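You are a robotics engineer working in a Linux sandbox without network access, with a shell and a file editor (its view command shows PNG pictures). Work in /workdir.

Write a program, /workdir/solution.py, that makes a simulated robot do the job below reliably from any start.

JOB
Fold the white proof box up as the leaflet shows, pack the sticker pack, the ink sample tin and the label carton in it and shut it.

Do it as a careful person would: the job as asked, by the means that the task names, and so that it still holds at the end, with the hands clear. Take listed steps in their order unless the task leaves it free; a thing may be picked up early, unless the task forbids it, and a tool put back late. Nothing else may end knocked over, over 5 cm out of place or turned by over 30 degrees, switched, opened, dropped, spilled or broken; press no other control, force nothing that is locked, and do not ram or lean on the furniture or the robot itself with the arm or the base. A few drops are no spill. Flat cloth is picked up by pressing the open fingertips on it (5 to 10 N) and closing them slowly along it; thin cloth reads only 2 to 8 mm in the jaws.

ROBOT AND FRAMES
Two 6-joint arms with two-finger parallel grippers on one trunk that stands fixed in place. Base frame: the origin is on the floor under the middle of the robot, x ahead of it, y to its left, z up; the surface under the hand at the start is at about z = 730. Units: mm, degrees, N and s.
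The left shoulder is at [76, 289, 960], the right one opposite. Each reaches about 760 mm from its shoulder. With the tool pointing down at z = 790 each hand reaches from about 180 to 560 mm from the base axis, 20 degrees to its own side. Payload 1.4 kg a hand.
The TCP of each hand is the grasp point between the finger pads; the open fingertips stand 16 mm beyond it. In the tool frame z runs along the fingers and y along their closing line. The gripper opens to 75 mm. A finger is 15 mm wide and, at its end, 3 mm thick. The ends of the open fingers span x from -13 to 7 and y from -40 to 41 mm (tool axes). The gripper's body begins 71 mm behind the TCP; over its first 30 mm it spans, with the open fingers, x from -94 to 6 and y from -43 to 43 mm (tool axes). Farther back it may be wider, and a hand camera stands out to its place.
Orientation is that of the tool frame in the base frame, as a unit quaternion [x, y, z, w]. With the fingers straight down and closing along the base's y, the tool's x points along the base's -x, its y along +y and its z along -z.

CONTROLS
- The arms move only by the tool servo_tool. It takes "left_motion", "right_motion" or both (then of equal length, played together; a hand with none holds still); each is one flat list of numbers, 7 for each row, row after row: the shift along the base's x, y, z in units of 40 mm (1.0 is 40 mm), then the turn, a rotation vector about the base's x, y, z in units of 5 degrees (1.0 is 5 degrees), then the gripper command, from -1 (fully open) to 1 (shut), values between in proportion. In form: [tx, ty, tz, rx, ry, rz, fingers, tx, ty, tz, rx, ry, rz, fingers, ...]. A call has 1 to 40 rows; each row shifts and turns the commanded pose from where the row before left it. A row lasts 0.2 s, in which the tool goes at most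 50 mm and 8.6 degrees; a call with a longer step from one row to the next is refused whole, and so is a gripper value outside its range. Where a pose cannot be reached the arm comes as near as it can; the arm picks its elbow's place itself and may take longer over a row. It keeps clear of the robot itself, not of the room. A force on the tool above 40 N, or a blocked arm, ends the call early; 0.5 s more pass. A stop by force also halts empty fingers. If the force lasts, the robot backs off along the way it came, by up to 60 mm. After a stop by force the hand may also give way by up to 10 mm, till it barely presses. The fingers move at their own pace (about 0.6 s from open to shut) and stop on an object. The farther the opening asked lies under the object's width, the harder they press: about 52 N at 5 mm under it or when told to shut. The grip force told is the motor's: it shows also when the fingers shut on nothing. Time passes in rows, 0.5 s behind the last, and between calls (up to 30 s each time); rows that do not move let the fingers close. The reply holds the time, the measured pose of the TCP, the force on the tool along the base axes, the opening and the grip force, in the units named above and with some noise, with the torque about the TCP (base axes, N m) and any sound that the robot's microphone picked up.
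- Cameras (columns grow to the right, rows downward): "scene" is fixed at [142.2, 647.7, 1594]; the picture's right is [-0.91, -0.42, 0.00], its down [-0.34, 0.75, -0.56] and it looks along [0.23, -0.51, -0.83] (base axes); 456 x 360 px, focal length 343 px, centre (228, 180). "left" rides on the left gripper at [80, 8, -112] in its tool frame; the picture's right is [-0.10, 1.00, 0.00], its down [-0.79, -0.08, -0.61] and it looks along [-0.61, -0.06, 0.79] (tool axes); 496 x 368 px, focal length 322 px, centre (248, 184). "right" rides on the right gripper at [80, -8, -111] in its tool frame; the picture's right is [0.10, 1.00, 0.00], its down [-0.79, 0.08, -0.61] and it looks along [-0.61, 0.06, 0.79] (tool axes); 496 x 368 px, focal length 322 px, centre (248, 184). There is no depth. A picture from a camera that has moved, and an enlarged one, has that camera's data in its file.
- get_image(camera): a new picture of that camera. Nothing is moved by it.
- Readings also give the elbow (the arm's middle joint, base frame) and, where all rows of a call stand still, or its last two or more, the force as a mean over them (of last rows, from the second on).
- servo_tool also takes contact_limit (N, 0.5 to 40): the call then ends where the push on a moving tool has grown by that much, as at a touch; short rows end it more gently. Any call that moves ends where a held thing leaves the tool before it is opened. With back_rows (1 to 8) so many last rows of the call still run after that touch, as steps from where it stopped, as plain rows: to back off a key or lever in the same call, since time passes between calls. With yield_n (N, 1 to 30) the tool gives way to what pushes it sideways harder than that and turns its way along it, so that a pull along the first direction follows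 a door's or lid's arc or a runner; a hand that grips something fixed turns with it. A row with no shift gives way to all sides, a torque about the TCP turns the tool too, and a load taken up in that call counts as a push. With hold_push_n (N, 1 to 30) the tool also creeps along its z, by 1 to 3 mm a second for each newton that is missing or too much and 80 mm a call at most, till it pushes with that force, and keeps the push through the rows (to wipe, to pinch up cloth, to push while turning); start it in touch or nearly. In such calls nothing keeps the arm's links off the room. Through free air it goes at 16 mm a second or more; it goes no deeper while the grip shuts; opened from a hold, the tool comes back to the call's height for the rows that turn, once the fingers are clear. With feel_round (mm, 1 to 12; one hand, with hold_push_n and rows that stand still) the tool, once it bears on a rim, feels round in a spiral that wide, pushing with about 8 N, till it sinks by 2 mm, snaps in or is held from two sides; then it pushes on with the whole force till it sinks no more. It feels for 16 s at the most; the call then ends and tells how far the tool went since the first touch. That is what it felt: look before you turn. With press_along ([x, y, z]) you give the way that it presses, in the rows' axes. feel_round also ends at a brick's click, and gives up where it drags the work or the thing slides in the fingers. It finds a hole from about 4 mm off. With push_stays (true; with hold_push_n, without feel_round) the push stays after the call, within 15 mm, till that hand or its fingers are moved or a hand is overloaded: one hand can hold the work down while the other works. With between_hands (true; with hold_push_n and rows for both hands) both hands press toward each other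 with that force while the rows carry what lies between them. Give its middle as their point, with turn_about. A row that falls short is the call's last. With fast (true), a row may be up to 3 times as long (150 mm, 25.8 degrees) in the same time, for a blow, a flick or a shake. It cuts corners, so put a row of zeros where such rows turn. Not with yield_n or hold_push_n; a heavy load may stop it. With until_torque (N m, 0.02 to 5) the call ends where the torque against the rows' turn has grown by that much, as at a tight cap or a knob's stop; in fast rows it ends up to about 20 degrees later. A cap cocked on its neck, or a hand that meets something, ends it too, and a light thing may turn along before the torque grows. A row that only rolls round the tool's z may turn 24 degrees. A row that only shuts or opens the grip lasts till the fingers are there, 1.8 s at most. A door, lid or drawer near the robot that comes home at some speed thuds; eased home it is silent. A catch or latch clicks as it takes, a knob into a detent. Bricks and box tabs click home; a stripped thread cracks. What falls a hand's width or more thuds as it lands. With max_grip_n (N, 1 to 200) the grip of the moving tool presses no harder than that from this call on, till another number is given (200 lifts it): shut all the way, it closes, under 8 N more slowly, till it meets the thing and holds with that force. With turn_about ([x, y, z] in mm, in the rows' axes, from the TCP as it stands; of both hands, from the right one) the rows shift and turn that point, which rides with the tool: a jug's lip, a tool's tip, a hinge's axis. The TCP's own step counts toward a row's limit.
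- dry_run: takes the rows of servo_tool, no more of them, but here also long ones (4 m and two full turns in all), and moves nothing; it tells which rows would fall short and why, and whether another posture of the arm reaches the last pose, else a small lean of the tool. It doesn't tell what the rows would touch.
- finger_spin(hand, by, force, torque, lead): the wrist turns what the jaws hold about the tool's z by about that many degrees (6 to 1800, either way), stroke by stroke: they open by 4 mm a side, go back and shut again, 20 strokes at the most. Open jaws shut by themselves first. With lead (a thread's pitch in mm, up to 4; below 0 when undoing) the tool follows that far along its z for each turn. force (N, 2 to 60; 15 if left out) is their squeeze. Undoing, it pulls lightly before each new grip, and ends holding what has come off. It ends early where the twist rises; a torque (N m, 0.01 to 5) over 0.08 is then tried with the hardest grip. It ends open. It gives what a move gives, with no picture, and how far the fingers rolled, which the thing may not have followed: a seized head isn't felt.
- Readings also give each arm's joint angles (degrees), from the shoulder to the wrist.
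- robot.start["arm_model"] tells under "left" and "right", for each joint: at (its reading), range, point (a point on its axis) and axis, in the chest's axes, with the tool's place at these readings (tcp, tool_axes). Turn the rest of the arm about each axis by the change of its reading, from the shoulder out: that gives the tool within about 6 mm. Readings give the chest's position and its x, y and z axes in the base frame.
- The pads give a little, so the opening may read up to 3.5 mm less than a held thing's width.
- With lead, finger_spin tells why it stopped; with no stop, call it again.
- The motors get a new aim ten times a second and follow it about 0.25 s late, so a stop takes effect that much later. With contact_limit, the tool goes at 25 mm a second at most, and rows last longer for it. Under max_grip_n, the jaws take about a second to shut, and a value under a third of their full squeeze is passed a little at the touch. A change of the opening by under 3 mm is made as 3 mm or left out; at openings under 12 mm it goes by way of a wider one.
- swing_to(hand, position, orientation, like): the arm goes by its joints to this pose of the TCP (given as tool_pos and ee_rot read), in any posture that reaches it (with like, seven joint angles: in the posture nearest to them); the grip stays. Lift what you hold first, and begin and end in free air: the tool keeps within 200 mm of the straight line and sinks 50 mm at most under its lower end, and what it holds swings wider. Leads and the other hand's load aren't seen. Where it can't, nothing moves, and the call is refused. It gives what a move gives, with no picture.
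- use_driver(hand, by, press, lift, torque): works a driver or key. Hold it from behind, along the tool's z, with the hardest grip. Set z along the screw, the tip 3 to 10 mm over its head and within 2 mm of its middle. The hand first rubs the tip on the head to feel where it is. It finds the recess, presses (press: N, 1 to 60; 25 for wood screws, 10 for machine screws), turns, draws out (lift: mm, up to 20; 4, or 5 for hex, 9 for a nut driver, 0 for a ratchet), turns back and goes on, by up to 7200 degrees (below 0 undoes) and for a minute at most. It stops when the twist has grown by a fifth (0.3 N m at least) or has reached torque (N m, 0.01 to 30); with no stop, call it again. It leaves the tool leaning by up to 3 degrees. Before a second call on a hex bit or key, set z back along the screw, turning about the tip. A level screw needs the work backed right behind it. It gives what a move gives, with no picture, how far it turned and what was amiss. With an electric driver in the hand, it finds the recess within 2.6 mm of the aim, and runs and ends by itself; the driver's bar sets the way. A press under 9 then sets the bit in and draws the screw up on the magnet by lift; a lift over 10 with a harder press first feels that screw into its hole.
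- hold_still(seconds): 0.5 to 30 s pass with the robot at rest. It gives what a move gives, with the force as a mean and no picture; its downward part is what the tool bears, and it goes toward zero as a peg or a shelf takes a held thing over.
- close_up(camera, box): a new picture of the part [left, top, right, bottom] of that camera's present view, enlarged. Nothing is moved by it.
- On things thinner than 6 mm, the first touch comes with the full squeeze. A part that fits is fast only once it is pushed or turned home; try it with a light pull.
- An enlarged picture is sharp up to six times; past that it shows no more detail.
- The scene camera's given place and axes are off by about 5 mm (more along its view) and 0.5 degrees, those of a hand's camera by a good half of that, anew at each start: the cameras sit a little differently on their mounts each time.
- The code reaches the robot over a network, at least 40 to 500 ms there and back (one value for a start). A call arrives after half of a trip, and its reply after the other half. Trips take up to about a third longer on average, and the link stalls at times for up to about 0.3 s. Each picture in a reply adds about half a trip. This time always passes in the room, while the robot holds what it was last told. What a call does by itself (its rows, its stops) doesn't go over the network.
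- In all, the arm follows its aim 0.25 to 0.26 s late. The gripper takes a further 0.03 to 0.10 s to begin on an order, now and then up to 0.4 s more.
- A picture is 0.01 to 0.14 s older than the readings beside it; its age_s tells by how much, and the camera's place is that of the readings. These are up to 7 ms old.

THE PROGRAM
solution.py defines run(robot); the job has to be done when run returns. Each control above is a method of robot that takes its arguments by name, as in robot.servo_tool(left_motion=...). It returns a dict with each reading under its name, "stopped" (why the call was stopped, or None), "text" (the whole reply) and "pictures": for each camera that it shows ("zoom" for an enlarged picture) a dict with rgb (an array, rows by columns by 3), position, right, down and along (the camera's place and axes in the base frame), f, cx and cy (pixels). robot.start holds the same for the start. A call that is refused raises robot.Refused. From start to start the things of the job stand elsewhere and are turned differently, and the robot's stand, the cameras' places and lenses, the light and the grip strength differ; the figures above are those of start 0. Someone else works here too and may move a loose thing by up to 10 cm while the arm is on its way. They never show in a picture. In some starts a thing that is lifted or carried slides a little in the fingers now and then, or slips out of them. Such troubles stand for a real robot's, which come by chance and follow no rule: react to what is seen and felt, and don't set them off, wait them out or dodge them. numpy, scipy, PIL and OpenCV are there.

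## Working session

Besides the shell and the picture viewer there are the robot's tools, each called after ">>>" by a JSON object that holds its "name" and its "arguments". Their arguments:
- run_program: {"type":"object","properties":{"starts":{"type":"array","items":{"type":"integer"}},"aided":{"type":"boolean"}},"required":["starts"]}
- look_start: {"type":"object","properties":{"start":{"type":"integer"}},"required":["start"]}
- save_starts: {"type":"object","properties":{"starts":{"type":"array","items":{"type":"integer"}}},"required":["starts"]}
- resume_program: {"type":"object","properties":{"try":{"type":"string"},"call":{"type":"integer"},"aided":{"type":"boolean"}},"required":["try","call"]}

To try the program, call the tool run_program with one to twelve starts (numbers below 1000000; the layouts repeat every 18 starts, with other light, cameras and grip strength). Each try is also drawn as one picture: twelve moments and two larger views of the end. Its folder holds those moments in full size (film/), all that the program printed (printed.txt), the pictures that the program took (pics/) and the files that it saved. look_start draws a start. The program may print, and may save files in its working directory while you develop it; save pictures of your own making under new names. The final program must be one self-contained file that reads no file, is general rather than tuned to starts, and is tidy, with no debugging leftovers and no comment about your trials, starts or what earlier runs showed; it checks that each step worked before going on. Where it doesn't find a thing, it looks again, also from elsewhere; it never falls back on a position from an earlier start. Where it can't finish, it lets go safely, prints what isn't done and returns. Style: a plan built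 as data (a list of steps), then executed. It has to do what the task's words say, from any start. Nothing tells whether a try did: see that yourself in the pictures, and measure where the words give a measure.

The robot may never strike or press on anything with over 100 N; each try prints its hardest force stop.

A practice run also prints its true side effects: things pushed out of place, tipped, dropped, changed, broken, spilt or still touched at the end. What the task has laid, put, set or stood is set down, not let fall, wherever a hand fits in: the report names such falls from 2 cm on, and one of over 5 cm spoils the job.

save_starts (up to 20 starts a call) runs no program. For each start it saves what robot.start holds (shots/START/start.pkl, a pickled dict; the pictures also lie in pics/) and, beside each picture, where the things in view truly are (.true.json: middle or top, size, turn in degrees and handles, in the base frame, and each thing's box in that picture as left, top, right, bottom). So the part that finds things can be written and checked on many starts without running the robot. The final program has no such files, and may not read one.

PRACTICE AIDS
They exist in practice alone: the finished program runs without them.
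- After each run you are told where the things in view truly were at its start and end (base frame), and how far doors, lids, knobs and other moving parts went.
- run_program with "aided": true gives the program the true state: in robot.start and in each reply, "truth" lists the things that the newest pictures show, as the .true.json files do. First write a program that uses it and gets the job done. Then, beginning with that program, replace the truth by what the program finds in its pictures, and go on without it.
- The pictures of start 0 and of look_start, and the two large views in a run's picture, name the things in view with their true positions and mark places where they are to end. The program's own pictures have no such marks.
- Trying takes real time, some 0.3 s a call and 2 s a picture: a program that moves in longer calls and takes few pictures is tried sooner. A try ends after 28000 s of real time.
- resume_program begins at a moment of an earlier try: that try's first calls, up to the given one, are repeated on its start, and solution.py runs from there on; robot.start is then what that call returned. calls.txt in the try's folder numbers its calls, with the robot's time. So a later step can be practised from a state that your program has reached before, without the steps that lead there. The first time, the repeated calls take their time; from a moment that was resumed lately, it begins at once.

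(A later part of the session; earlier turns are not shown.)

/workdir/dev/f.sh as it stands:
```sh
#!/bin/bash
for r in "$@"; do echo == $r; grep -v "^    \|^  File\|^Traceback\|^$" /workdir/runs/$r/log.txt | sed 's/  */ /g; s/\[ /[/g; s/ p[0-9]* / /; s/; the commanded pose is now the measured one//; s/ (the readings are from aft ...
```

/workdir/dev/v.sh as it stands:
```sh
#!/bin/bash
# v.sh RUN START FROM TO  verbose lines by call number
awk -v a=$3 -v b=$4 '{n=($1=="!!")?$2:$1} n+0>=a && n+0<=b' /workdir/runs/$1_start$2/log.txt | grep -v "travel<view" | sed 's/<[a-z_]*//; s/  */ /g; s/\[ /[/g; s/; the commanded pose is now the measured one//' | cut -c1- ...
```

```bash
cd /workdir; N=34 W=130 dev/f.sh 102_start19 102_start20 102_start23 | head -120 >/dev/null; for s in 19 20 25; do echo "=== $s"; grep -v "^    \|^  File\|^Traceback\|^$" runs/102_start$s/log.txt | sed 's/  */ /g; s/\[ /[/g; s/ p[0-9]*-/ p/; s/; the commanded pose is now the measured one//; s/ (the readings are from after the stop)//; s/ t[0-9][0-9]* / /' | cut -c1-135 | head -42; done
```

```text
=== 19
blank [355.2 172.1 -17. ] [367.1 178.1 -16.7] edge 188.5 pics 28
 p28 [353.9 172.4 -16.8] e[0. 0. 0.] s0.97
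== 119 0 find the blank and map the table
 ratchet[0,-1,52] p30 [353.7 173.2 -16.6] e[0.9 0.4 0.1] s0.96 RS=7(8)
 ratchet[0,-1,52] p32 [342.2 178.6 -16.7] e[0.3 0.5 0.1] s0.96
 !! 168 ratchet<fold_up stopped in row 6 (left hand): the force on the tool passed its limit at 40 N
 ratchet[20,-1,52] p34 [340.2 179.1 -16.8] e[1. 0.6 0.1] s0.97 RS=13(13)
 ratchet[40,-1,52] p36 [325.6 183.6 -16. ] e[1.8 0.9 0.3] s0.89 RS=38(37)
 ratchet[0,-1,46] p38 [319.5 185.8 -16.2] e[0.4 0.8 0.2] s0.79 RS=49(51)
 roll[40,-1,137] p40 [316.1 188.4 -16.4] e[-0.8 1.1 -0. ] s0.82 RS=79(81)
 !! 234 lay<fold_up stopped in row 29 (left hand): the held thing left the tool
 lay[40,-1] p42 [286. 200.7 -16.8] e[1.1 0.8 0. ] s0.82 RS=82(82)
 route lay 1/1 [286. 200.7 -16.8] -> [320. 200. -15.] 1s
 carry[1,0,1,0] p43 [317.7 198.8 -14.9] e[1.5 -0.4 0.1] s0.92
 lay[40,-1] p45 [308. 203.9 -14.9] e[1.2 0.6 0.2] s0.76 RS=86(86) RBE=0(-5)
== 268 1 stand the right side up
 route ratchet 3/3 [308. 203.9 -14.9] -> [380. 200. -15.] 7s
 carry[1,0,1,0] p46 [378.9 197.6 -14.9] e[-0.4 0.8 -0. ] s0.89 RBE=0(-5)
 ratchet[-40,1,46] p48 [377.6 196.9 -15.2] e[0.9 -0.6 -0.4] s0.85 LS=23(24) RBE=0(-5)
 ratchet[-40,1,46] p50 [376.2 196.8 -15.7] e[0.3 -0.7 -0.3] s0.81 LS=46(45) RBE=-0(-5)
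 roll[-40,1,131] p52 [368.8 198.2 -15.9] e[-0.1 -0.1 -0.3] s0.91 LS=78(76)
 lay[0,1] p54 [369.4 197.9 -15.8] e[0.5 -0.7 -0.3] s0.86 LS=84(83)
== 342 2 stand the left side up
 lay[0,1] p56 [368. 199.2 -15.8] e[-0.8 0.6 -0.2] s0.83 LFE=-6(0)
 route hold 4/4 [368. 199.2 -15.8] -> [380. 200. 0.] 20s
 carry[1,0,1,0] p57 [380. 199.9 -0.6] e[0.3 0.4 0.2] s0.83 LFE=-6(0)
 roll_ear[-1,0,84] p59 [378.6 199.8 -0.7] e[0. -0. -0.2] s0.79 LFE=-4(0) LBE=82(82)
 roll_ear[-1,0,88] p61 [378.6 199.8 -0.6] e[0. -0.1 -0.1] s0.80 RS=86(86) LFE=-0(0) RBE=81(81)
 roll_ear[1,0,84] p63 [380.9 201.5 -1.3] e[0.1 0.1 -0.1] s0.82 LFE=82(81)
 roll_ear[1,0,84] p65 [388.2 201.9 -5. ] e[0.3 0.1 -0.2] s0.78 LFE=85(85) RFE=81(80)
== 461 3 turn the four ears in
 ratchet[-15,-1,46] p67 [408.1 212.8 -8.9] e[0.3 -0.9 0.1] s0.72 IW=14(15)
 ratchet[0,-1,33] p69 [408.4 216.8 -8.9] e[0.9 -1.2 -0.3] s0.75 IW=24(25)
 lift_front[0,-1] p71 [406.4 223.6 -10. ] e[-0.5 0.3 0.2] s0.70 FW=44(43)
 !! 585 settle<follow_front stopped in row 1 (right hand): the held thing left the tool
 !! 592 settle<follow_front stopped in row 1 (right hand): the held thing left the tool
 !! 593 anchor<settle stopped (right hand): the held thing left the tool
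 T 600 w10.2 c0 p72 [4.5 8.9 -0.5] LS=87 FW=90 WT=44 IW=124 LFE=90 RFE=90
 roll_front[20,1] p73 [410.1 233.6 -10.8] e[-0.7 0.4 -0.3] s0.75 WT=57(46)
 T 626 w11.1 c0 p74 [1.7 -0.3 -0.4] LS=89 FW=89 WT=84 IW=81 LFE=90 RFE=90
 T 652 w10.5 c0 p75 [1.7 1.7 -0.4] LS=89 FW=89 WT=81 IW=85 LFE=90 RFE=90
 T 678 w12.3 c0 p76 [1.7 3.7 -0.4] LS=87 FW=89 WT=63 IW=94 LFE=90 RFE=90
=== 20
blank [311. 91.1 -19.3] [322.3 91.3 -19.5] edge 140.5 pics 27
 p27 [309.9 90.8 -19.5] e[0. 0. 0.] s0.97
== 114 0 find the blank and map the table
 ratchet[40,-1,52] p29 [309.4 92.4 -18.7] e[0.9 0.7 0.4] s0.97 RS=3(3)
 ratchet[20,1,46] p31 [306.1 93.9 -18.7] e[0.6 0.9 0.5] s0.97
 ratchet[40,1,46] p33 [292.5 99.6 -18.4] e[0.7 0.9 0.4] s0.97
 ratchet[0,-1,46] p35 [284.3 102.3 -16.3] e[0.9 0.6 0.4] s0.97
 route ratchet 3/3 [284.3 102.3 -16.3] -> [300. 80. -16.3] 1s
 slide[30,0] p36 [294. 90.3 -16.1] e[1.2 -0.2 0.2] s0.97
 ratchet[20,-1,46] p38 [291.1 92.8 -15.4] e[0.7 0.9 0.4] s0.97
 ratchet[40,-1,46] p40 [278.5 92.8 -11.4] e[1. 0.9 0.4] s0.97
 route ratchet 3/3 [278.5 92.8 -11.4] -> [300. 60. -11.4] 1s
 slide[30,0] p41 [290.6 74.5 -11. ] e[1. -0.2 0.4] s0.97
 ratchet[0,1,40] p43 [281.7 79.2 -11.5] e[1.2 0.7 0.4] s0.97 RS=8(9)
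 route ratchet 3/3 [281.7 79.2 -11.5] -> [300. 60. -11.5] 0s
 slide[30,0] p44 [292.4 70.5 -11.1] e[1.8 0.2 0.4] s0.97
 ratchet[0,1,40] p46 [285.8 73.5 -11.4] e[1.3 1.2 0.5] s0.96 RS=24(24)
 ratchet[0,1,40] p48 [277.7 75.9 -11.5] e[0.5 0.7 0.6] s0.79 RS=41(43)
 route ratchet 3/3 [277.7 75.9 -11.5] -> [300. 60. -11.5] 0s
 slide[30,0] p49 [293.4 67.3 -11.1] e[1.8 -0.1 0.3] s0.90
 ratchet[0,1,40] p51 [288.4 70.1 -10.9] e[-0.5 1.3 0.3] s0.88 RS=57(60)
 roll[20,1,131] p53 [288.9 71. -11.4] e[0.4 0.8 0.5] s0.92 RS=77(78)
 !! 347 lay<fold_up stopped in row 30 (left hand): the arm was blocked (hand on something outside)
 lay[40,-1] p55 [253.7 81.2 -11.2] e[0.2 1.1 0.3] s0.88
 route lay 1/1 [253.7 81.2 -11.2] -> [300. 80. -15.] 0s
 carry[1,0,1,0] p56 [296.4 76.7 -14.4] e[1.5 0.2 0.3] s0.93
 !! 371 lay<fold_up stopped in row 30 (left hand): the arm was blocked (hand on something outside)
 lay[40,-1] p58 [262.5 91.2 -13.7] e[-0. 1.4 0.2] s0.88
 route lay 1/1 [262.5 91.2 -13.7] -> [300. 100. -15.] 0s
 carry[1,0,1,0] p59 [297.5 96.2 -14.3] e[1. -0.1 0.1] s0.94
 lay[40,-1] p61 [277. 108.2 -14.5] e[-0.4 0.8 0.4] s0.90
 route lay 1/1 [277. 108.2 -14.5] -> [300. 100. -15.] 0s
 carry[1,0,1,0] p62 [297.7 97.7 -14.4] e[0.9 0.2 0.2] s0.94
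 lay[40,-1] p64 [278.5 108.5 -14.8] e[-0.7 0.7 0.4] s0.91
== 430 1 stand the right side up
 route ratchet 3/3 [278.5 108.5 -14.8] -> [380. 140. -22.5] 9s
 carry[1,0,1,0] p65 [374.2 137.3 -21.9] e[-1.3 0.9 0.2] s0.95
 !! 450 ratchet<fold_up stopped in row 3 (left hand): the held thing left the tool
 ratchet[-20,1,46] p67 [373. 138. -21.9] e[-0. -0.4 -0. ] s0.96 LS=7(5)
 ratchet[-40,1,46] p69 [368.8 141.1 -21.2] e[-0.8 -0.4 0.2] s0.92 LS=27(26)
 ratchet[-40,1,46] p71 [370.6 140.8 -21.3] e[-0.2 -0.7 0. ] s0.81 LS=49(49)
 roll[-40,1,131] p73 [363.4 141.3 -21.2] e[-0.4 -0.2 0.1] s0.90 LS=78(77)
=== 25
blank [368.8 82.7 -10.9] [380.8 82.3 -11.1] edge 188.5 pics 28
 p28 [367. 82.3 -11. ] e[0. 0. 0.] s0.98
== 119 0 find the blank and map the table
 route ratchet 3/3 [367. 82.3 -11. ] -> [340. 100. -11.] 1s
 slide[0,0] p29 [345.5 98.1 -12.2] e[0.4 1. 0.2] s0.98
 !! 138 ratchet<fold_up stopped in row 15 (left hand): the arm was blocked (hand on something outside)
 ratchet[0,1,52] p31 [339.9 101. -12.6] e[0.8 1.3 0.2] s0.98 RS=9(10)
 ratchet[0,1,52] p33 [332.7 103.5 -13.1] e[0.7 0.9 0.2] s0.95 RS=34(35)
 !! 174 ratchet<fold_up stopped in row 9 (left hand): the held thing left the tool
 !! 175 anchor<ratchet stopped (left hand): the held thing left the tool
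 ratchet[0,-1,52] p35 [324.6 107.2 -13.1] e[1.4 1.2 0.3] s0.90 RS=40(39)
 !! 200 ratchet<fold_up stopped in row 15 (left hand): the arm was blocked (hand on something outside)
 ratchet[40,-1,52] p37 [314. 109.3 -12.5] e[1.7 1.3 0.2] s0.86 RS=47(46)
 roll[40,-1,137] p39 [318.6 103.8 -12.6] e[-1.4 1.1 0.3] s0.84 RS=80(83)
 lay[20,1] p41 [317.9 103.7 -12.5] e[-1.6 0.8 0.4] s0.78 RFE=-5(-7)
== 242 1 stand the right side up
 route ratchet 3/3 [317.9 103.7 -12.5] -> [360. 100. -22.5] 3s
 carry[1,0,-1,0] p42 [358.2 98. -22.1] e[-0.3 -0.2 -0. ] s0.91
 ratchet[-40,1,46] p44 [358.6 97.8 -22.7] e[1. -0.3 0. ] s0.83 LS=24(26)
 ratchet[-40,1,46] p46 [361.9 97.9 -22.9] e[1. -0.2 -0. ] s0.78 LS=47(47)
 roll[-40,1,131] p48 [357.3 96.6 -22.5] e[1.1 -0.1 -0.1] s0.85 LS=78(77)
 lay[0,1] p50 [357.1 96.6 -22.5] e[0.9 -0.5 0. ] s0.77 LS=87(85) LFE=-1(-5) LBE=-3(-5)
== 326 2 stand the left side up
 lay[0,1] p52 [356.7 98.1 -22.6] e[0.5 1.1 -0. ] s0.80 LFE=96(-5)
 route hold 3/3 [356.7 98.1 -22.6] -> [340. 120. -22.5] 8s
 carry[1,0,-1,0] p53 [343.6 115.6 -22.5] e[-0.9 -0.9 -0.2] s0.82 LFE=96(-5)
 roll_ear[-1,0,84] p55 [345. 116.8 -22.3] e[0.3 0.4 0. ] s0.81 LFE=96(-6) LBE=80(81)
 roll_ear[-1,0,88] p57 [344.8 117.2 -22.3] e[0.1 0.8 0. ] s0.82 RS=86(86) LFE=96(-6) RBE=81(81)
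 why turn_ears<attempt [1. 0. 84.] ik,room,trunk,other [3.5 59.9 62.4 5.9] [1 1 2 3]
PRINT Once more, since the left hand does not reach
== 401 trouble
 hold[-60,-112,180,20] p59 [342. 117.3 -22.8] e[0.3 0.2 0.1] s0.83 LFE=96(-6)
 hold[-60,-112,180,20] p61 [342.1 117.5 -22.8] e[0.4 0.3 0. ] s0.81 LFE=96(-6)
 route hold 1/1 [342.1 117.5 -22.8] -> [300. 120. -22.5] 6s
 carry[1,0,1,0] p62 [303.1 122.2 -22.7] e[1.3 -0.1 0.2] s0.82 LFE=97(-6)
 !! 438 roll_ear<turn_ears stopped in row 13 (right hand): the force on the tool passed its limit at 44 N (hand on the other arm); the 
 !! 443 roll_ear<turn_ears stopped in row 7 (right hand): the force on the tool passed its limit at 44 N (hand on the other arm); the c
PRINT Once more, since the box is not to be made out
== 466 trouble
PRINT Once more, since the box is not to be made out
== 483 trouble
~~~^^^^^^^^^^^
```

```bash
cd /workdir; cat > dev/s.sh <<'E'
#!/bin/bash
# s.sh RUNDIR FROMSTEP N   short log from the end of a step on
awk -v s="$2" 'f{print} $1=="==" && $4==s{f=1}' /workdir/runs/$1/log.txt | grep -v "^    \|^  File\|^Traceback\|^$\|^~\|^\^" | sed 's/  */ /g; s/\[ /[/g; s/ p[0-9]*-/ p/; s/; the commanded pose is now the measured one//; s/ (the readings are from after the stop)//; s/ t[0-9][0-9]* / /; s/ e\[[^]]*\]//; s/stopped in row [0-9]* //; s/the force on the tool passed its limit at//; s/\.[0-9]* / /g' | grep -v "held thing left" | cut -c1-${W:-120} | head -${3:-40}
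E
chmod +x dev/s.sh; dev/s.sh 102_start19 3 50 | tail -40; echo; dev/s.sh 102_start23 3 34; echo; dev/s.sh 102_start32 3 34
```

```text
 ratchet[-15,-1,46] p67 [408 212 -8.9] s0 IW=14(15)
 ratchet[0,-1,33] p69 [408 216 -8.9] s0 IW=24(25)
 lift_front[0,-1] p71 [406 223 -10 ] s0 FW=44(43)
 T 600 w10 c0 p72 [4 8 -0.5] LS=87 FW=90 WT=44 IW=124 LFE=90 RFE=90
 roll_front[20,1] p73 [410 233 -10.8] s0 WT=57(46)
 T 626 w11 c0 p74 [1 -0 -0.4] LS=89 FW=89 WT=84 IW=81 LFE=90 RFE=90
 T 652 w10 c0 p75 [1 1 -0.4] LS=89 FW=89 WT=81 IW=85 LFE=90 RFE=90
 T 678 w12 c0 p76 [1 3 -0.4] LS=87 FW=89 WT=63 IW=94 LFE=90 RFE=90
 T 702 w12 c0 p77 [0 3 0.6] LS=88 FW=89 WT=63 IW=92 LFE=90 RFE=90
 T 729 w12 c0 p78 [-0 2 0.6] LS=88 FW=89 WT=63 IW=91 LFE=90 RFE=90
 press_top[68,270,-10,20] p80 [408 235 -10.2] s0 FW=59(54) WT=20(44) IW=99(72) LFE=89(85) RFE=89(85)
 T 777 w2 c0 p81 [0 0 -0 ] LS=91 FW=14 WT=48 IW=74 LFE=91 RFE=83
 roll_front[30,1] p82 [409 235 -10.2] s0 FW=91(14) WT=58(48) IW=122(74) RFE=90(83)
 T 791 w2 c0 p83 [-1 -0 0 ] LS=91 FW=14 WT=48 IW=74 LFE=91 RFE=83
 T 798 w2 c0 p84 [-3 -2 1 ] LS=90 FW=15 WT=48 IW=74 LFE=90 RFE=81
 T 805 w2 c0 p85 [-3 -2 1 ] LS=90 FW=14 WT=48 IW=74 LFE=90 RFE=78
 T 825 w12 c0 p86 [-3 -2 1.3] LS=82 FW=0 WT=48 IW=74 LFE=85 RFE=76
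 T 848 w12 c0 p87 [-3 -2 1 ] LS=81 FW=0 WT=48 IW=74 LFE=85 RFE=74
PRINT Once more, since the box is not to be made out
== 871 trouble
 press_top[68,270,0,30] p93 [394 218 -5.1] s0 LS=89(81) FW=11(13) IW=91(67) LFE=91(85) RFE=91(74)
 route hold 2/2 [394 218 -5.1] -> [400 200 -7.5] 4s
 carry[0,0,1,0] p94 [396 202 -6.7] s0 LS=90(83) IW=91(67) LFE=91(85) RFE=92(74)
 !! 891 hold<lock_front (left hand):  40 N
PRINT Once more, since the box is not to be made out
== 937 trouble
PRINT Once more, since the box is not to be made out
== 954 trouble
prog.Trouble: the box is not to be made out
end 971 t1810

 ratchet[-15,-1,43] p76 [434 173 -27.4] s0 RS=86(84) IW=20(21) RFE=79(83)
 route hold 2/2 [434 173 -27.4] -> [420 200 -15.] 10s
 carry[0,0,1,0] p77 [424 197 -15.8] s0 RFE=79(83)
 lift_front[0,-1] p79 [425 207 -17.6] s0 FW=40(41) WT=7(1) IW=19(23) LFE=86(85) RFE=84(83)
 T 653 w9 c0 p80 [5 8 -0 ] LS=87 FW=90 WT=51 IW=123 LFE=90 RFE=90
 roll_front[20,1] p81 [432 216 -17.3] s0.75
 T 681 w13 c0 p82 [-0 -1 -0.3] LS=89 FW=89 WT=88 IW=75 LFE=90 RFE=90
 T 706 w12 c0 p83 [-1 1 1 ] LS=88 FW=90 WT=71 IW=106 LFE=90 RFE=90
 T 726 w12 c0 p84 [-2 -1 1.7] LS=88 FW=90 WT=71 IW=106 LFE=90 RFE=90
 T 749 w12 c0 p85 [-2 -2 0.7] LS=88 FW=90 WT=71 IW=106 LFE=90 RFE=90
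 T 769 w12 c0 p86 [-2 -2 1.1] LS=88 FW=90 WT=71 IW=106 LFE=90 RFE=90
 press_top[68,270,0,30] p88 [429 209 -15.9] s0 FW=60(54) WT=20(47) IW=98(70) LFE=90(86)
 T 815 w0 c0 p89 [-2 0 -0.2] LS=85 FW=14 WT=62 IW=91 LFE=88 RFE=88
 roll_front[20,1] p90 [424 212 -16.5] s0 FW=91(14) IW=122(91)
 T 833 w0 c0 p91 [3 -2 0.5] LS=85 FW=14 WT=61 IW=90 LFE=88 RFE=88
 T 843 w0 c0 p92 [3 -2 0.5] LS=84 FW=14 WT=59 IW=86 LFE=86 RFE=86
 T 866 w12 c0 p93 [4 -1 -0.1] LS=84 FW=4 WT=54 IW=80 LFE=85 RFE=86
 T 879 w0 c0 p94 [5 2 0.2] LS=84 FW=4 WT=55 IW=83 LFE=85 RFE=84
 T 890 w0 c0 p95 [5 2 0.2] LS=84 FW=12 WT=55 IW=82 LFE=85 RFE=83
 press_top[68,270,0,20] p98 [433 222 -17.3] s0 FW=32(21) WT=20(52) IW=102(74) LFE=91(85) RFE=88(83)
 T 941 w8 c0 p99 [-0 1 0.1] LS=75 FW=87 WT=66 IW=117 LFE=144 RFE=111
 roll_front[30,1] p100 [433 225 -16.8] s0 LS=90(74) RS=90(76) WT=57(66) IW=122(117) LFE=90(143) RFE=90(111)
 T 954 w8 c0 p101 [1 -2 -0.8] LS=74 FW=87 WT=65 IW=118 LFE=141 RFE=140
 T 969 w12 c0 p102 [7 7 -3.1] LS=74 FW=67 WT=73 IW=110 LFE=105 RFE=113
 T 982 w15 c0 p103 [38 86 -10.8] LS=75 FW=0 WT=54 IW=98 LFE=100 RFE=97
 T 992 w0 c0 p104 [37 88 -10.8] LS=75 FW=14 WT=52 IW=82 LFE=100 RFE=97
 T 999 w0 c0 p105 [37 88 -10.8] LS=75 FW=14 WT=52 IW=82 LFE=100 RFE=97
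 press_top[68,300,0,30] p107 [469 309 -28 ] s0 LS=87(75) FW=29(14) WT=20(52) IW=113(82) LFE=89(100) RFE=89(97)
 route hold 2/2 [469 309 -28 ] -> [440 240 -7.5] 6s
 carry[0,0,1,0] p111 [459 223 -17 ] s0 LS=88(69) FW=25(14) WT=18(52) IW=113(82) LFE=87(100) RFE=88(97)
 route hold 2/2 [459 223 -17 ] -> [460 200 -15.] 4s
PRINT Once more, since the box is not to be made out
== 1056 trouble
PRINT Once more, since the box is not to be made out

 ratchet[-15,-1,45] p68 [454 273 -15 ] s0 RS=86(88) IW=8(9)
 !! 506 ratchet<fold_up (left hand):  40 N
 ratchet[-15,-1,39] p70 [476 279 -17.1] s0 IW=23(23)
 route hold 2/2 [476 279 -17.1] -> [440 220 -15.] 10s
 carry[0,0,1,0] p71 [446 219 -14.7] s0.83
 !! 530 hold<lock_front (left hand):  40 N
 lift_front[0,-1] p73 [475 310 -18.3] s0 WT=6(0) IW=17(24)
 route hold 2/2 [475 310 -18.3] -> [440 220 -15.] 14s
 carry[0,0,1,0] p74 [443 221 -14.9] s0 WT=5(0) IW=17(24)
 lift_front[0,-1] p76 [442 229 -16.1] s0 RS=85(83) FW=41(42) WT=6(1) IW=22(24) RFE=84(83)
PRINT Once more, since the right hand does not reach
== 651 trouble
 roll_front[30,1] p78 [442 230 -16.3] s0 FW=57(53) WT=6(13) IW=56(53)
 route hold 1/1 [442 230 -16.3] -> [440 200 -7.5] 6s
 carry[0,0,1,0] p79 [440 200 -7.6] s0 WT=6(13)
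 why lock_front<attempt no options
PRINT Once more, since the left hand does not reach
== 673 trouble
 carry[0,0,1,0] p81 [439 202 -7.4] s0 WT=7(13) IW=58(53)
 route hold 1/1 [439 202 -7.4] -> [400 200 -7.5] 8s
 carry[0,0,-1,0] p82 [397 200 -7.4] s0 WT=8(13) IW=58(53)
 T 727 w8 c0 p83 [0 5 -0.3] LS=88 FW=90 WT=55 IW=122 LFE=90 RFE=90
 roll_front[20,-1] p84 [397 202 -7.8] s0.78
 T 754 w12 c0 p85 [0 1 1 ] LS=88 FW=90 WT=70 IW=109 LFE=90 RFE=90
 T 777 w10 c0 p86 [0 1 1 ] LS=88 FW=90 WT=71 IW=104 LFE=90 RFE=90
 T 803 w13 c0 p87 [0 0 -0 ] LS=88 FW=90 WT=70 IW=105 LFE=90 RFE=90
 T 828 w10 c0 p88 [0 0 -0 ] LS=88 FW=90 WT=70 IW=105 LFE=90 RFE=90
 T 852 w12 c0 p89 [0 0 -0 ] LS=88 FW=90 WT=70 IW=108 LFE=90 RFE=90
 press_top[78,240,-10,30] p91 [396 200 -7 ] s0 LS=87(85) FW=59(53) WT=20(41) IW=94(74) LFE=92(85)
 T 902 w10 c0 p92 [1 2 0.1] LS=92 FW=91 WT=38 IW=129 LFE=90 RFE=90
 roll_front[20,1] p93 [397 202 -7.8] s0 WT=56(42) IW=120(127)
 T 930 w11 c0 p94 [-0 1 -0 ] LS=89 FW=89 WT=85 IW=79 LFE=90 RFE=90
 T 954 w10 c0 p95 [-1 3 -0 ] LS=89 FW=89 WT=90 IW=73 LFE=90 RFE=90
 T 980 w12 c0 p96 [-0 4 -0 ] LS=88 FW=88 WT=65 IW=94 LFE=90 RFE=90
```

```bash
cd /workdir; for s in 20 30 34 27; do echo "=== $s"; dev/s.sh 102_start$s 2 22; done
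```

```text
=== 20
 lay[0,1] p81 [384 134 -21.5] s0 LFE=98(-1)
 roll_ear[-1,0,84] p83 [383 135 -21.2] s0 LFE=98(-1) LBE=80(81)
 roll_ear[-1,0,88] p85 [384 134 -21.3] s0 LFE=98(-1) RBE=82(82)
 roll_ear[1,0,88] p87 [387 134 -21 ] s0 LS=83(63) LFE=96(-2) RFE=81(81)
== 647 3 turn the four ears in
 ratchet[-15,-1,46] p89 [405 140 -23.1] s0 LS=83(63) IW=18(20) LFE=97(-1) RFE=85(85)
 route hold 2/2 [405 140 -23.1] -> [380 140 0.] 18s
 carry[0,0,-1,0] p90 [424 139 -18.1] s0 LS=78(63) LFE=97(-1)
 !! 691 settle<follow_front (right hand): the arm was blocked (hand on something outside)
PRINT Once more, since the box is not to be made out
== 726 trouble
 lift_front[0,-1] p97 [433 170 -20.5] s0 LS=83(63) IW=39(38) LFE=94(-1)
 lift_front[15,-1] p99 [420 177 -17.9] s0 LS=85(65) FW=-4(1) IW=35(46) LFE=93(-1) LBE=79(84)
 lift_front[15,-1] p101 [409 179 -15.7] s0 LS=86(65) FW=-5(1) IW=43(50) LFE=93(-1) LBE=80(85)
 lift_front[15,-1] p103 [399 181 -14.4] s0 LS=87(65) IW=113(54) LFE=92(-1) LBE=78(85)
 lift_front[15,-1] p105 [386 180 -12.1] s0 LS=88(66) FW=-5(0) IW=43(51) LFE=92(-1) LBE=79(85)
 lift_front[15,-1] p107 [373 182 -9.7] s0 LS=88(66) FW=-4(0) IW=49(55) LFE=92(-1) LBE=79(85)
 lift_front[15,-1] p109 [371 182 -9.7] s0 LS=88(66) FW=-4(0) IW=50(56) LFE=92(-0) LBE=79(85)
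 lift_front[15,-1] p112 [369 182 -9.8] s0 LS=89(66) FW=-4(0) IW=50(56) LFE=92(-0) LBE=78(85)
PRINT Once more, since the tabs do not click home
== 1013 trouble
 lift_front[15,-1] p114 [369 182 -9.9] s0 LS=91(66) FW=-6(0) IW=53 LFE=91(-0) LBE=77(85)
=== 30
 lay[-20,-1] p51 [418 121 31.7] s0 LFE=94(-8) RFE=-13(-13) LBE=-8(-8) RBE=-13(-13)
 route hold 3/3 [418 121 31.7] -> [420 200 -15.] 128s
 carry[0,0,-1,0] p52 [422 204 -14.4] s0 LFE=92(-8)
 roll_ear[-1,0,84] p54 [423 202 -14.9] s0 LFE=92(-8) LBE=82(82)
 roll_ear[-1,0,88] p56 [423 202 -15 ] s0 LFE=92(-8) RBE=82(82)
 roll_ear[1,0,84] p58 [425 202 -15.3] s0 RS=82(82) LFE=92(-8) RFE=82(82)
== 399 3 turn the four ears in
 ratchet[-15,-1,46] p60 [426 200 -15.7] s0 IW=23(22) LFE=95(-8)
 lift_front[0,-1] p62 [426 207 -17.5] s0 LS=80(66) RS=73(72) FW=59(58) WT=6(1) IW=17(23) LFE=95(-9) RFE=88(88)
 why lock_front<attempt no options
PRINT Once more, since the left hand does not reach
== 459 trouble
 lift_front[0,-1] p64 [425 207 -17.6] s0 LS=79(66) IW=18(23) LFE=95(-9)
 route hold 1/1 [425 207 -17.6] -> [400 180 -7.5] 10s
 carry[0,0,1,0] p65 [427 176 -7.4] s0 LS=83(65) IW=18(23) LFE=95(-9)
 route hold 1/1 [427 176 -7.4] -> [420 180 0.] 5s
 carry[0,0,-1,0] p66 [418 175 -7.9] s0 LS=87(65) IW=17(23)
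 why lock_front<attempt no options
PRINT Once more, since the left hand does not reach
== 489 trouble
 carry[0,0,-1,0] p68 [417 173 -7.8] s0 LS=89(65)
 route hold 1/1 [417 173 -7.8] -> [400 140 -7.5] 6s
=== 34
PRINT Once more, since the box is not to be made out
== 357 trouble
 lay[0,-1] p59 [416 233 -20.2] s0 LFE=-6(-0) RFE=-12(-13) RBE=-12(-13)
 lay[0,-1] p61 [416 233 -20.4] s0 LFE=100(-0) RFE=120(-13)
 route hold 2/2 [416 233 -20.4] -> [420 200 -15.] 3s
 carry[0,0,1,0] p62 [419 200 -15.4] s0 LFE=100(-0) RFE=119(-13)
 roll_ear[-1,0,84] p64 [420 202 -15 ] s0 LFE=99(-0) RFE=119(-13) LBE=81(80)
 roll_ear[-1,0,84] p66 [420 202 -14.9] s0 LS=82(71) RS=85(84) LFE=100(-2) RFE=119(-13) RBE=84(83)
== 429 3 turn the four ears in
PRINT Once more, since the box is not to be made out
== 458 trouble
 ratchet[0,-1,40] p72 [419 200 -14.9] s0 LS=81(71) FW=-5(-0) WT=-8(0) IW=40 LFE=99(-2) RFE=118(-13)
 route hold 2/2 [419 200 -14.9] -> [420 160 -15.] 10s
 carry[0,0,1,0] p73 [417 163 -14.4] s0 WT=-7(0) LFE=100(-2) RFE=118(-13)
 lift_front[0,-1] p75 [421 179 -18 ] s0 FW=-0(0) WT=6(21) IW=110(20) LFE=100(-2) RFE=117(-13)
 route hold 2/2 [421 179 -18 ] -> [420 160 -15.] 3s
 carry[0,0,1,0] p77 [417 164 -14.7] s0 WT=5(21) LFE=98(-2) RFE=117(-13)
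 lift_front[0,-1] p79 [417 161 -14.6] s0 WT=6(19) IW=114(18) LFE=95(-2) RFE=117(-13)
 lift_front[0,-1] p81 [417 159 -14.5] s0 WT=6(16) IW=114(18) LFE=95(-2) RFE=117(-13)
 lift_front[0,-1] p83 [418 160 -14.6] s0 WT=6(16) IW=113(18) LFE=95(-2) RFE=117(-13)
 lift_front[0,-1] p85 [418 159 -14.5] s0 WT=6(15) IW=113(18) LFE=95(-2) RFE=117(-13)
 lift_front[0,-1] p87 [417 159 -14.5] s0 WT=6(15) IW=114(18) LFE=95(-2) RFE=118(-13)
=== 27
 lay[20,-1] p52 [401 277 -23.7] s0 RFE=-12(-13) RBE=-13(-13)
 route hold 4/4 [401 277 -23.7] -> [400 280 -7.5] 7s
 carry[0,0,1,0] p53 [397 278 -8.2] s0.90
 roll_ear[-1,0,84] p55 [397 280 -7.8] s0 LBE=83(84)
 roll_ear[-1,0,84] p57 [397 280 -7.7] s0 RS=84(84) RBE=80(80)
 roll_ear[1,-10,88] p60 [397 280 -7.5] s0 LFE=83(82)
 !! 434 let_go<turn_ears right hand out of reach, approached as far as the arm can: row 4 (row 4: the arm would meet the
 roll_ear[1,0,84] p62 [397 282 -7.5] s0 RFE=82(81)
== 446 3 turn the four ears in
 ratchet[-15,-1,45] p64 [403 282 -9.1] s0 IW=21(23)
 route hold 2/2 [403 282 -9.1] -> [400 240 0.] 8s
 carry[0,0,1,0] p65 [399 241 -0.6] s0.80
 lift_front[0,-1] p67 [400 245 -1.8] s0 FW=48(47) IW=18(24) LFE=85(85)
PRINT Once more, since the right hand does not reach
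== 559 trouble
 roll_front[20,-1] p69 [395 246 -1.7] s0 RS=78(78) FW=59(56) WT=5(17) IW=34(27)
 route hold 1/1 [395 246 -1.7] -> [440 240 0.] 7s
 carry[0,0,1,0] p70 [438 239 -0.5] s0 WT=5(17) IW=34(27)
 why lock_front<attempt no options
PRINT Once more, since the left hand does not reach
== 584 trouble
 carry[0,0,1,0] p72 [437 241 -0.2] s0 FW=60(56) WT=5(17) IW=35(27)
```

```bash
cd /workdir; dev/v.sh 102 19 578 660 | grep -v "travel\|dry\|choose" | sed 's/ dq.*//' | cut -c1-110; ls runs/102_start19 | head -30
```

```text
 578 settle r [-36.5 -69. 43.8] miss [3.5 1.7 5.5] w 44.7 F [-1. 2. 8.]
 579 settle r [-36.6 -69.1 43.4] miss [3.4 1.6 5.1] w 44.7 F [0. -1. 7.]
 580 follow_front r [-35.5 -69.9 39.3] miss [4.5 3.4 5.6] w 39.0 F [0. 2. 6.]
 581 settle r [-35.2 -71.3 38.1] miss [4.8 2.1 4.4] w 39.0 F [-1. -0. 6.]
 582 settle r [-37.3 -70.8 37.1] miss [2.7 2.6 3.4] w 39.0 F [1. 3. 7.]
 583 follow_front r [-36.1 -72.5 34.9] miss [3.8 4.6 7.2] w 32.1 F [-1. -3. 6.]
 584 settle r [-36. -73.1 34.4] miss [4. 4. 6.7] w 31.8 F [-1. -3. 7.]
 !! 585 settle stopped in row 1 (right hand): the held thing left the tool
 588 settle l [-0.3 48.3 -1.5] miss [-0.3 3.3 -6.7] w 0.0 F [0. -3. 17.]
 588 settle r [-32. -68.2 38.4] miss [0.7 0.8 0.5] w 31.5 F [1. 7. -0.]
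 589 settle r [-33.6 -69.5 36.7] miss [6.4 7.7 9. ] w 31.2 F [0. 1. 3.]
 590 follow_front r [-32.6 -75.7 34.7] miss [7.4 6. 11.9] w 22.8 F [1. 5. 6.]
 591 settle r [-33.7 -75.4 34.5] miss [6.2 6.3 11.6] w 22.5 F [0. 1. 4.]
 !! 592 settle stopped in row 1 (right hand): the held thing left the tool
 !! 593 anchor stopped (right hand): the held thing left the tool
 595 settle l [0.2 48.5 -2.5] miss [0.2 3.5 -7.7] w 0.0 F [2. -3. 18.]
 595 settle r [-32.4 -66.1 38.9] miss [-0.3 1.8 0.4] w 21.0 F [1. 4. 0.]
 596 settle r [-31.9 -68.3 37.4] miss [8.1 13.4 14.5] w 21.0 F [0. -3. 3.]
 597 roll_front r [-31.7 -69.5 38.4] miss [8.3 13.2 20.7] w 15.3 F [1. -2. 2.]
 598 roll_front r [-32. -71.8 38.1] miss [8. 10.8 20.4] w 10.2 F [1. 2. 3.]
 599 roll_front r [-31.1 -71.6 40. ] miss [0.9 0.2 1.9] w 10.2 F [-2. -7. -1.]
 601 let_go l [1.2 45.6 3. ] miss [1. -2.9 5.6] w 0.0 F [0. -1. 4.]
 602 let_go l [0.3 103.1 66.4] miss [-0.6 -0.3 -2.4] w 0.0 F [-1. -1. -2.]
 611 track l [68.8 -81.2 62.3] miss [0.8 0.4 0.3] w 0.0 F [1. 0. 1.]
 612 press_top l [67.1 -79. 51.8] miss [-0.9 2.5 -2.2] w 0.0 F [-3. -0. 5.]
 613 press_top l [67.2 -78.2 49.8] miss [-0.8 3.4 -4.2] w 0.0 F [-1. 0. 10.]
 614 press_top l [67.1 -78.6 48. ] miss [-0.9 3. -6. ] w 0.0 F [-1. 2. 16.]
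 615 press_top r [-31.4 -80.5 41.3] miss [0.5 2.1 1.3] w 11.4 F [0. 3. -2.]
 616 press_top l [66.5 -77.9 46.3] miss [-1.5 3.6 -7.7] w 0.0 F [-1. -0. 23.]
 617 press_top r [-32.3 -80.1 43.4] miss [-0.4 2.5 3.5] w 14.1 F [-0. -5. -2.]
 618 press_top l [64.8 -78.7 43.8] miss [-3.2 2.9 -10.2] w 0.0 F [-1. 0. 25.]
 619 press_top r [-31.5 -82.5 43.2] miss [0.3 0.2 3.3] w 8.4 F [-1. -4. 1.]
 620 press_top l [64.2 -78. 43.4] miss [-3.8 3.6 -10.6] w 0.0 F [1. 0. 26.]
 621 press_top r [-31.2 -80.9 44.8] miss [0.7 1.7 4.8] w 14.7 F [-0. -1. 0.]
 622 press_top l [64. -78. 41.2] miss [-4. 3.5 -12.8] w 0.0 F [1. 0. 26.]
 623 press_top r [-31.4 -81.7 44.4] miss [0.5 1. 4.4] w 11.1 F [-1. -2. 0.]
 624 press_top l [64.4 -77. 40.9] miss [-3.5 4.6 -13.1] w 0.0 F [2. 1. 27.]
 625 press_top r [-31.4 -81.7 44.4] miss [0.5 0.9 4.4] w 11.1 F [-1. -2. -0.]
 627 let_go l [65.9 -78.2 48.8] miss [1.4 -1.2 7.8] w 0.0 F [-4. 1. 4.]
 628 let_go l [81. -49. 127.6] miss [-0.5 -0.3 3. ] w 0.0 F [-7. -1. -0.]
 629 press_top r [-31.2 -80.9 44.9] miss [0.7 1.7 5. ] w 10.8 F [0. -2. 0.]
 631 settle l [66.2 -85.2 71.6] miss [-1.7 0.4 -3.4] w 0.0 F [-2. -0. 0.]
 632 settle l [66.6 -85.2 71.5] miss [-1.4 0.4 -3.5] w 0.0 F [-1. -0. -0.]
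 633 settle l [67.2 -85.7 73.3] miss [-0.8 -0.1 -1.7] w 0.0 F [4. 1. 0.]
 634 track l [71.4 -85.6 66.7] miss [3.5 0. 4.7] w 0.0 F [-0. -0. 1.]
 635 settle l [66.9 -86.4 61. ] miss [-1. -0.8 -1. ] w 0.0 F [-3. -0. 1.]
 636 settle l [66.5 -86.4 61.1] miss [-1.4 -0.9 -0.9] w 0.0 F [-0. -0. -0.]
 637 settle l [66.7 -85. 61. ] miss [-1.3 0.6 -1. ] w 0.0 F [-7. 0. 0.]
 638 press_top l [67.4 -83.5 52.3] miss [-0.6 2.1 -1.7] w 0.0 F [-0. 0. 5.]
 639 press_top l [67.5 -83.3 49.8] miss [-0.4 2.2 -4.2] w 0.0 F [2. -0. 12.]
 640 press_top l [67. -82.4 48.4] miss [-1. 3.2 -5.6] w 0.0 F [-0. 0. 16.]
 641 press_top r [-31.5 -80.1 45.6] miss [0.4 2.6 5.6] w 10.5 F [-0. -0. -2.]
 642 press_top l [66.6 -83.5 46.1] miss [-1.4 2.1 -7.9] w 0.0 F [1. 0. 23.]
 643 press_top r [-31.8 -79.9 45.4] miss [0.1 2.8 5.4] w 14.4 F [-0. 0. 1.]
 644 press_top l [65.5 -82.6 44.5] miss [-2.4 3. -9.5] w 0.0 F [0. -1. 26.]
 645 press_top r [-31.7 -80.7 44.6] miss [0.2 2. 4.6] w 10.8 F [-1. -5. -0.]
 646 press_top l [64.5 -82.6 43.2] miss [-3.5 3. -10.8] w 0.0 F [2. -0. 27.]
 647 press_top r [-31.2 -79.9 45.4] miss [0.7 2.8 5.4] w 14.7 F [1. 3. -1.]
 648 press_top l [64.5 -82.6 43.2] miss [-3.5 3. -10.8] w 0.0 F [0. -0. 26.]
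 649 press_top r [-31.4 -80.6 45.3] miss [0.5 2.1 5.3] w 10.5 F [0. 2. 0.]
 650 press_top l [64.5 -82.6 43.2] miss [-3.5 3. -10.8] w 0.0 F [1. -0. 27.]
 651 press_top r [-31.4 -80.6 45.3] miss [0.5 2.1 5.3] w 10.5 F [1. 3. 0.]
 653 let_go l [66.2 -85.3 51.7] miss [1.7 -2.8 8.5] w 0.0 F [-3. 1. 5.]
 654 let_go l [80.9 -55.8 128. ] miss [-0.4 -1.6 1.1] w 0.0 F [-8. -1. -1.]
 655 press_top r [-31.6 -78.6 46.7] miss [0.3 4.1 6.7] w 10.2 F [0. 3. 0.]
 657 settle l [66.8 -89.1 72.6] miss [-1.2 0.5 -2.3] w 0.0 F [3. 1. 0.]
 658 settle l [65.3 -89.6 71.4] miss [-2.7 -0. -3.6] w 0.0 F [-3. 0. -1.]
 659 settle l [67.6 -89.6 74.1] miss [-0.4 0. -0.9] w 0.0 F [-3. 0. 0.]
 660 track l [70.9 -90.2 65.6] miss [2.9 -0.6 3.6] w 0.0 F [-3. -0. 2.]
calls.txt
film
film.png
log.txt
pics
printed.txt
rec.pkl
solution.py
start.pkl
state_119.pkl
state_268.pkl
state_342.pkl
state_461.pkl
state_871.pkl
state_937.pkl
state_954.pkl
```

```bash
cd /workdir; for s in 18 21 22 23 26 32; do echo "== $s"; grep -n "roll_front<lock_front r\|^  T \|click" runs/102_start$s/log.txt | sed 's/^[0-9]*: *//; s/<[a-z_]*//; s/  */ /g; s/\[ /[/g; s/ dq.*//; s/LFE.*//' | awk '/roll_front/{l=$0;next}{if(l)print l; l=""; print}' | cut -c1-100 | head -9; done
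```

```text
== 18
514 roll_front r [-34.2 -79.1 28.7] miss [0.6 0. 0.6] w 9.0 F [-1. -5. -1.]
T 515 w9.0 c0 p63 [2.9 3.6 -0.1] LS=88 FW=90 WT=56 IW=122 
T 541 w10.7 c0 p65 [1.2 -0.1 0.3] LS=88 FW=90 WT=70 IW=104 
T 561 w10.8 c0 p66 [0.2 -1.9 1.2] LS=88 FW=90 WT=70 IW=104 
T 581 w10.5 c0 p67 [0.2 -0.1 0.3] LS=88 FW=90 WT=70 IW=104 
T 604 w10.7 c0 p68 [0.2 -1.1 0.3] LS=88 FW=90 WT=70 IW=104 
T 628 w13.3 c0 p69 [0.2 -0.1 1.3] LS=88 FW=90 WT=70 IW=106 
668 roll_front r [-38.6 -81.3 36.1] miss [-0.8 0.5 2. ] w 2.5 F [0. 8. -2.]
T 669 w2.5 c0 p72 [-0.3 1.6 0.3] LS=81 FW=18 WT=53 IW=98 
== 21
550 roll_front r [-38.8 -84.8 24.9] miss [-0.1 -0.5 0.4] w 8.6 F [-2. -1. -3.]
T 551 w8.6 c0 p67 [-0.3 0.1 -0. ] LS=88 FW=90 WT=59 IW=121 
!! 570 press_top heard: click, click
T 573 w14.9 c2 p69 [0.9 -1. 0.7] LS=89 FW=90 WT=82 IW=97 
== 22
651 roll_front r [-38.5 -76.2 63. ] miss [-1.4 -1.8 5.2] w 0.0 F [-0. -1. 1.]
T 652 w0.0 c0 p80 [-1.6 1.9 -0.4] LS=81 FW=90 WT=18 IW=44 
T 687 w12.0 c0 p83 [-6.3 12.4 1. ] LS=81 FW=71 WT=28 IW=57 
T 703 w0.0 c0 p84 [-33.3 97.4 -3. ] LS=81 FW=39 WT=14 IW=42 
T 716 w0.0 c0 p85 [-34.3 97.4 -3. ] LS=81 FW=40 WT=14 IW=41 
T 731 w0.0 c0 p86 [-34.3 97.4 -3. ] LS=81 FW=40 WT=14 IW=41 
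T 744 w0.0 c0 p87 [-34.3 97.4 -3. ] LS=81 FW=40 WT=14 IW=41 
827 roll_front r [-32.2 -79.4 22.5] miss [0.7 0.2 0.8] w 8.3 F [0. 2. -1.]
T 828 w8.3 c0 p93 [1.6 5.4 0.5] LS=88 FW=91 WT=57 IW=122 
== 23
652 roll_front r [-30.5 -71. 37.9] miss [1.7 0.4 1.2] w 9.5 F [-0. 3. -0.]
T 653 w9.5 c0 p80 [5.5 8.3 -0. ] LS=87 FW=90 WT=51 IW=123 
T 681 w13.9 c0 p82 [-0.5 -1.2 -0.3] LS=89 FW=89 WT=88 IW=75 
T 706 w12.5 c0 p83 [-1.6 1. 1. ] LS=88 FW=90 WT=71 IW=106 
T 726 w12.5 c0 p84 [-2.5 -1.2 1.7] LS=88 FW=90 WT=71 IW=106 
T 749 w12.3 c0 p85 [-2.5 -2.2 0.7] LS=88 FW=90 WT=71 IW=106 
T 769 w12.3 c0 p86 [-2.4 -2.7 1.1] LS=88 FW=90 WT=71 IW=106 
814 roll_front r [-29.7 -94.5 36.1] miss [2.8 -2.4 7. ] w 0.0 F [1. 5. -0.]
T 815 w0.0 c0 p89 [-2. 0.9 -0.2] LS=85 FW=14 WT=62 IW=91 
== 26
540 roll_front r [-32.9 -80. 27.9] miss [0.8 -0. 1. ] w 8.6 F [2. 3. -1.]
T 541 w8.6 c0 p65 [-1.5 4.1 0.2] LS=88 FW=90 WT=57 IW=122 
!! 569 press_top heard: click, click
T 571 w11.8 c2 p67 [-2.7 2.5 -0.7] LS=89 FW=90 WT=91 IW=90 
== 32
726 roll_front r [-36.9 -77.9 32.1] miss [0.4 0.1 0.5] w 8.8 F [1. 3. -0.]
T 727 w8.8 c0 p83 [0.9 5. -0.3] LS=88 FW=90 WT=55 IW=122 
T 754 w12.0 c0 p85 [0.3 1.7 1. ] LS=88 FW=90 WT=70 IW=109 
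T 777 w10.8 c0 p86 [0.3 1.7 1. ] LS=88 FW=90 WT=71 IW=104 
T 803 w13.2 c0 p87 [0.3 0.7 -0. ] LS=88 FW=90 WT=70 IW=105 
T 828 w10.5 c0 p88 [0.3 0.7 -0. ] LS=88 FW=90 WT=70 IW=105 
T 852 w12.2 c0 p89 [0.3 0.7 -0. ] LS=88 FW=90 WT=70 IW=108 
901 roll_front r [-33.9 -77. 45.4] miss [-0.2 0.6 2.6] w 10.0 F [-1. -5. -2.]
T 902 w10.0 c0 p92 [1.2 2.4 0.1] LS=92 FW=91 WT=38 IW=129 
```

```bash
cd /workdir; dev/v.sh 102 19 750 777 | grep -v "dry\|choose" | sed 's/ dq.*//' | cut -c1-100; dev/v.sh 102 26 505 541 | grep -v "dry\|choose" | sed 's/ dq.*//' | cut -c1-100
```

```text
 750 settle r [-40.3 -93.8 71.2] miss [-0.3 -4.3 -1.1] w 43.5 F [0. -2. 1.]
 751 settle r [-39.1 -88.4 73.5] miss [0.9 1.1 1.2] w 43.5 F [-1. -5. 1.]
 752 settle r [-39.9 -89.1 72.1] miss [0.1 0.4 -0.1] w 43.5 F [0. -2. 1.]
 753 follow_front r [-39.9 -114.7 23.2] miss [0.1 -23.5 -17.1] w 43.5 F [-1. -2. 7.]
 754 settle r [-41.9 -113.2 23.3] miss [-1.9 -21.9 -17. ] w 43.5 F [-1. -5. 7.]
 755 settle r [-41.4 -112.5 23.6] miss [-1.4 -21.3 -16.7] w 43.5 F [-2. -6. 7.]
 756 settle r [-42.3 -103.3 26.8] miss [-2.3 -12. -13.5] w 40.8 F [-1. -4. 5.]
 757 follow_front r [-41.8 -85.5 29.1] miss [-1.8 -1.2 -10.6] w 40.8 F [1. -3. 3.]
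 758 settle r [-41.8 -86.1 29.5] miss [-1.8 -1.8 -10.3] w 40.8 F [-1. -2. 3.]
 759 settle r [-41.9 -85.8 31.2] miss [-1.9 -1.5 -8.6] w 40.8 F [-0. -2. 2.]
 760 settle r [-41.9 -85.6 32.9] miss [-1.9 -1.3 -6.9] w 40.8 F [1. -1. 1.]
 761 follow_front r [-41.4 -73.4 41.7] miss [-1.4 4.6 2.9] w 40.8 F [1. 3. 1.]
 762 follow_front r [-41. -68.2 41.1] miss [-1. 3.7 4.4] w 40.8 F [0. -4. 1.]
 763 follow_front r [-39.6 -67.5 42.6] miss [0.4 5.8 8.1] w 37.8 F [-0. 2. 2.]
 764 settle r [-39.5 -68.6 41.3] miss [0.5 4.7 6.8] w 37.8 F [0. -1. 3.]
 765 settle r [-38.5 -68.8 41.6] miss [1.5 4.6 7.1] w 37.8 F [-0. -5. 4.]
 766 settle r [-36.6 -70.6 40.4] miss [3.4 2.7 5.9] w 37.8 F [1. -4. 4.]
 767 follow_front r [-32.2 -76.4 41.9] miss [7.8 0.7 13.4] w 30.9 F [1. 1. 4.]
 768 settle r [-31.9 -77.5 40.4] miss [8.1 -0.4 11.9] w 30.9 F [2. -4. 4.]
 769 settle r [-30.6 -78.3 36.4] miss [9.4 -1.2 7.9] w 30.9 F [1. 3. 5.]
 770 settle r [-30.9 -78.6 36.1] miss [9.1 -1.5 7.6] w 30.9 F [4. 6. 6.]
 771 follow_front r [-29.9 -79.4 36. ] miss [10.1 2.3 12.3] w 23.1 F [2. 5. 7.]
 772 settle r [-29.6 -82. 35.2] miss [10.4 -0.3 11.6] w 23.1 F [4. -4. 7.]
 773 settle r [-30.7 -81.6 35.1] miss [9.3 0.1 11.5] w 23.1 F [5. -3. 8.]
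 774 settle r [-30.9 -81.3 34.8] miss [9.1 0.4 11.1] w 23.1 F [4. 3. 11.]
 775 roll_front r [-27.6 -79.8 37.7] miss [12.4 2.8 19.2] w 2.4 F [3. -1. 1.]
 776 roll_front r [-24.8 -79.8 39.9] miss [2.8 -0. 2.3] w 2.4 F [1. 6. -2.]
 505 settle r [-40.1 -150.9 59.6] miss [-0.1 4.2 4.1] w 55.9 F [-1. -1. -0.]
 506 follow_front r [-38.1 -140.4 60.1] miss [1.9 -5.3 -5.5] w 55.9 F [4. 1. -2.]
 507 settle r [-39.9 -138.8 61.1] miss [0.1 -3.7 -4.4] w 55.9 F [-1. -1. -1.]
 508 follow_front r [-41.3 -122.3 62.5] miss [-1.3 -8.9 -7.5] w 55.9 F [2. -1. -0.]
 509 settle r [-43. -120.3 62.8] miss [-3. -6.9 -7.3] w 55.9 F [2. 0. -2.]
 510 settle r [-42.8 -118.9 63.4] miss [-2.8 -5.5 -6.7] w 55.9 F [1. -0. -1.]
 511 settle r [-41.9 -116.5 65.3] miss [-1.9 -3.1 -4.8] w 55.9 F [-0. -3. -1.]
 512 follow_front r [-37.4 -91.6 70.5] miss [2.6 -0.3 2.1] w 55.9 F [-2. -3. 2.]
 513 follow_front r [-37.9 -85.3 65.7] miss [2.1 -2.7 1.4] w 56.0 F [-2. -3. 3.]
 514 follow_front r [-38.6 -78.8 57. ] miss [1.4 -4. -0.4] w 56.2 F [-1. -3. 5.]
 515 follow_front r [-39.1 -75.9 46. ] miss [0.9 -6.4 -2.9] w 56.2 F [-0. -1. 6.]
 516 settle r [-38.7 -75.7 44.8] miss [1.3 -6.2 -4.1] w 56.2 F [-0. -1. 6.]
 517 settle r [-39.1 -74.7 45. ] miss [0.9 -5.2 -3.9] w 56.2 F [1. 0. 6.]
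 518 settle r [-39.5 -75.2 44.2] miss [0.5 -5.7 -4.7] w 56.2 F [1. -0. 5.]
 519 follow_front r [-39.5 -77. 39.8] miss [0.5 -7.6 -3.7] w 51.2 F [0. -1. 4.]
 520 settle r [-38.8 -76.7 40.3] miss [1.1 -7.4 -3.2] w 51.2 F [-1. -3. 6.]
 521 settle r [-39.6 -75.8 39.8] miss [0.4 -6.5 -3.7] w 51.2 F [-1. -3. 5.]
 522 settle r [-40.1 -73.5 39.3] miss [-0.1 -4.2 -4.2] w 51.2 F [0. -3. 4.]
 523 follow_front r [-40.6 -71.5 40.5] miss [-0.6 -0.8 2.2] w 45.4 F [-1. -1. 5.]
 524 follow_front r [-38.5 -72. 42.5] miss [1.5 1.3 8.7] w 38.4 F [-1. -2. 6.]
 525 settle r [-38. -71.9 41.3] miss [2. 1.4 7.6] w 38.4 F [3. 4. 7.]
 526 settle r [-39.1 -72.3 38.7] miss [0.9 0.9 5. ] w 38.4 F [-2. -3. 7.]
 527 follow_front r [-38.4 -74.4 37.4] miss [1.6 2.6 9.7] w 33.0 F [-3. -4. 7.]
 528 settle r [-38.2 -76. 35.7] miss [1.8 1.1 8. ] w 31.1 F [2. 4. 8.]
 529 settle r [-38.2 -75.6 33.5] miss [1.8 1.4 5.8] w 31.2 F [-0. 2. 7.]
 530 settle r [-37.8 -75.8 31. ] miss [2.2 1.2 3.3] w 31.4 F [-5. -4. 9.]
 531 follow_front r [-37.8 -78.8 30.1] miss [2.1 2.8 7.2] w 24.2 F [-2. -1. 9.]
 !! 532 settle stopped in row 1 (right hand): the held thing left the tool
 535 settle l [0.3 48.5 1.7] miss [0.3 3.5 -3.5] w 0.0 F [-2. -3. 20.]
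 535 settle r [-33.4 -73.8 29. ] miss [0.4 1.1 1.4] w 20.6 F [-2. -2. -2.]
 536 settle r [-34.7 -75. 26.2] miss [5.3 6.7 3.3] w 20.6 F [-3. -6. 1.]
 537 settle r [-34.6 -75. 26.3] miss [5.4 6.6 3.4] w 20.5 F [2. 2. 2.]
 538 roll_front r [-34.2 -77.9 27. ] miss [5.8 4.7 9.2] w 12.1 F [1. 3. 3.]
 539 roll_front r [-33.7 -80. 26.9] miss [6.2 2.5 9.1] w 8.3 F [-1. 0. 1.]
 540 roll_front r [-32.9 -80. 27.9] miss [0.8 -0. 1. ] w 8.6 F [2. 3. -1.]
```

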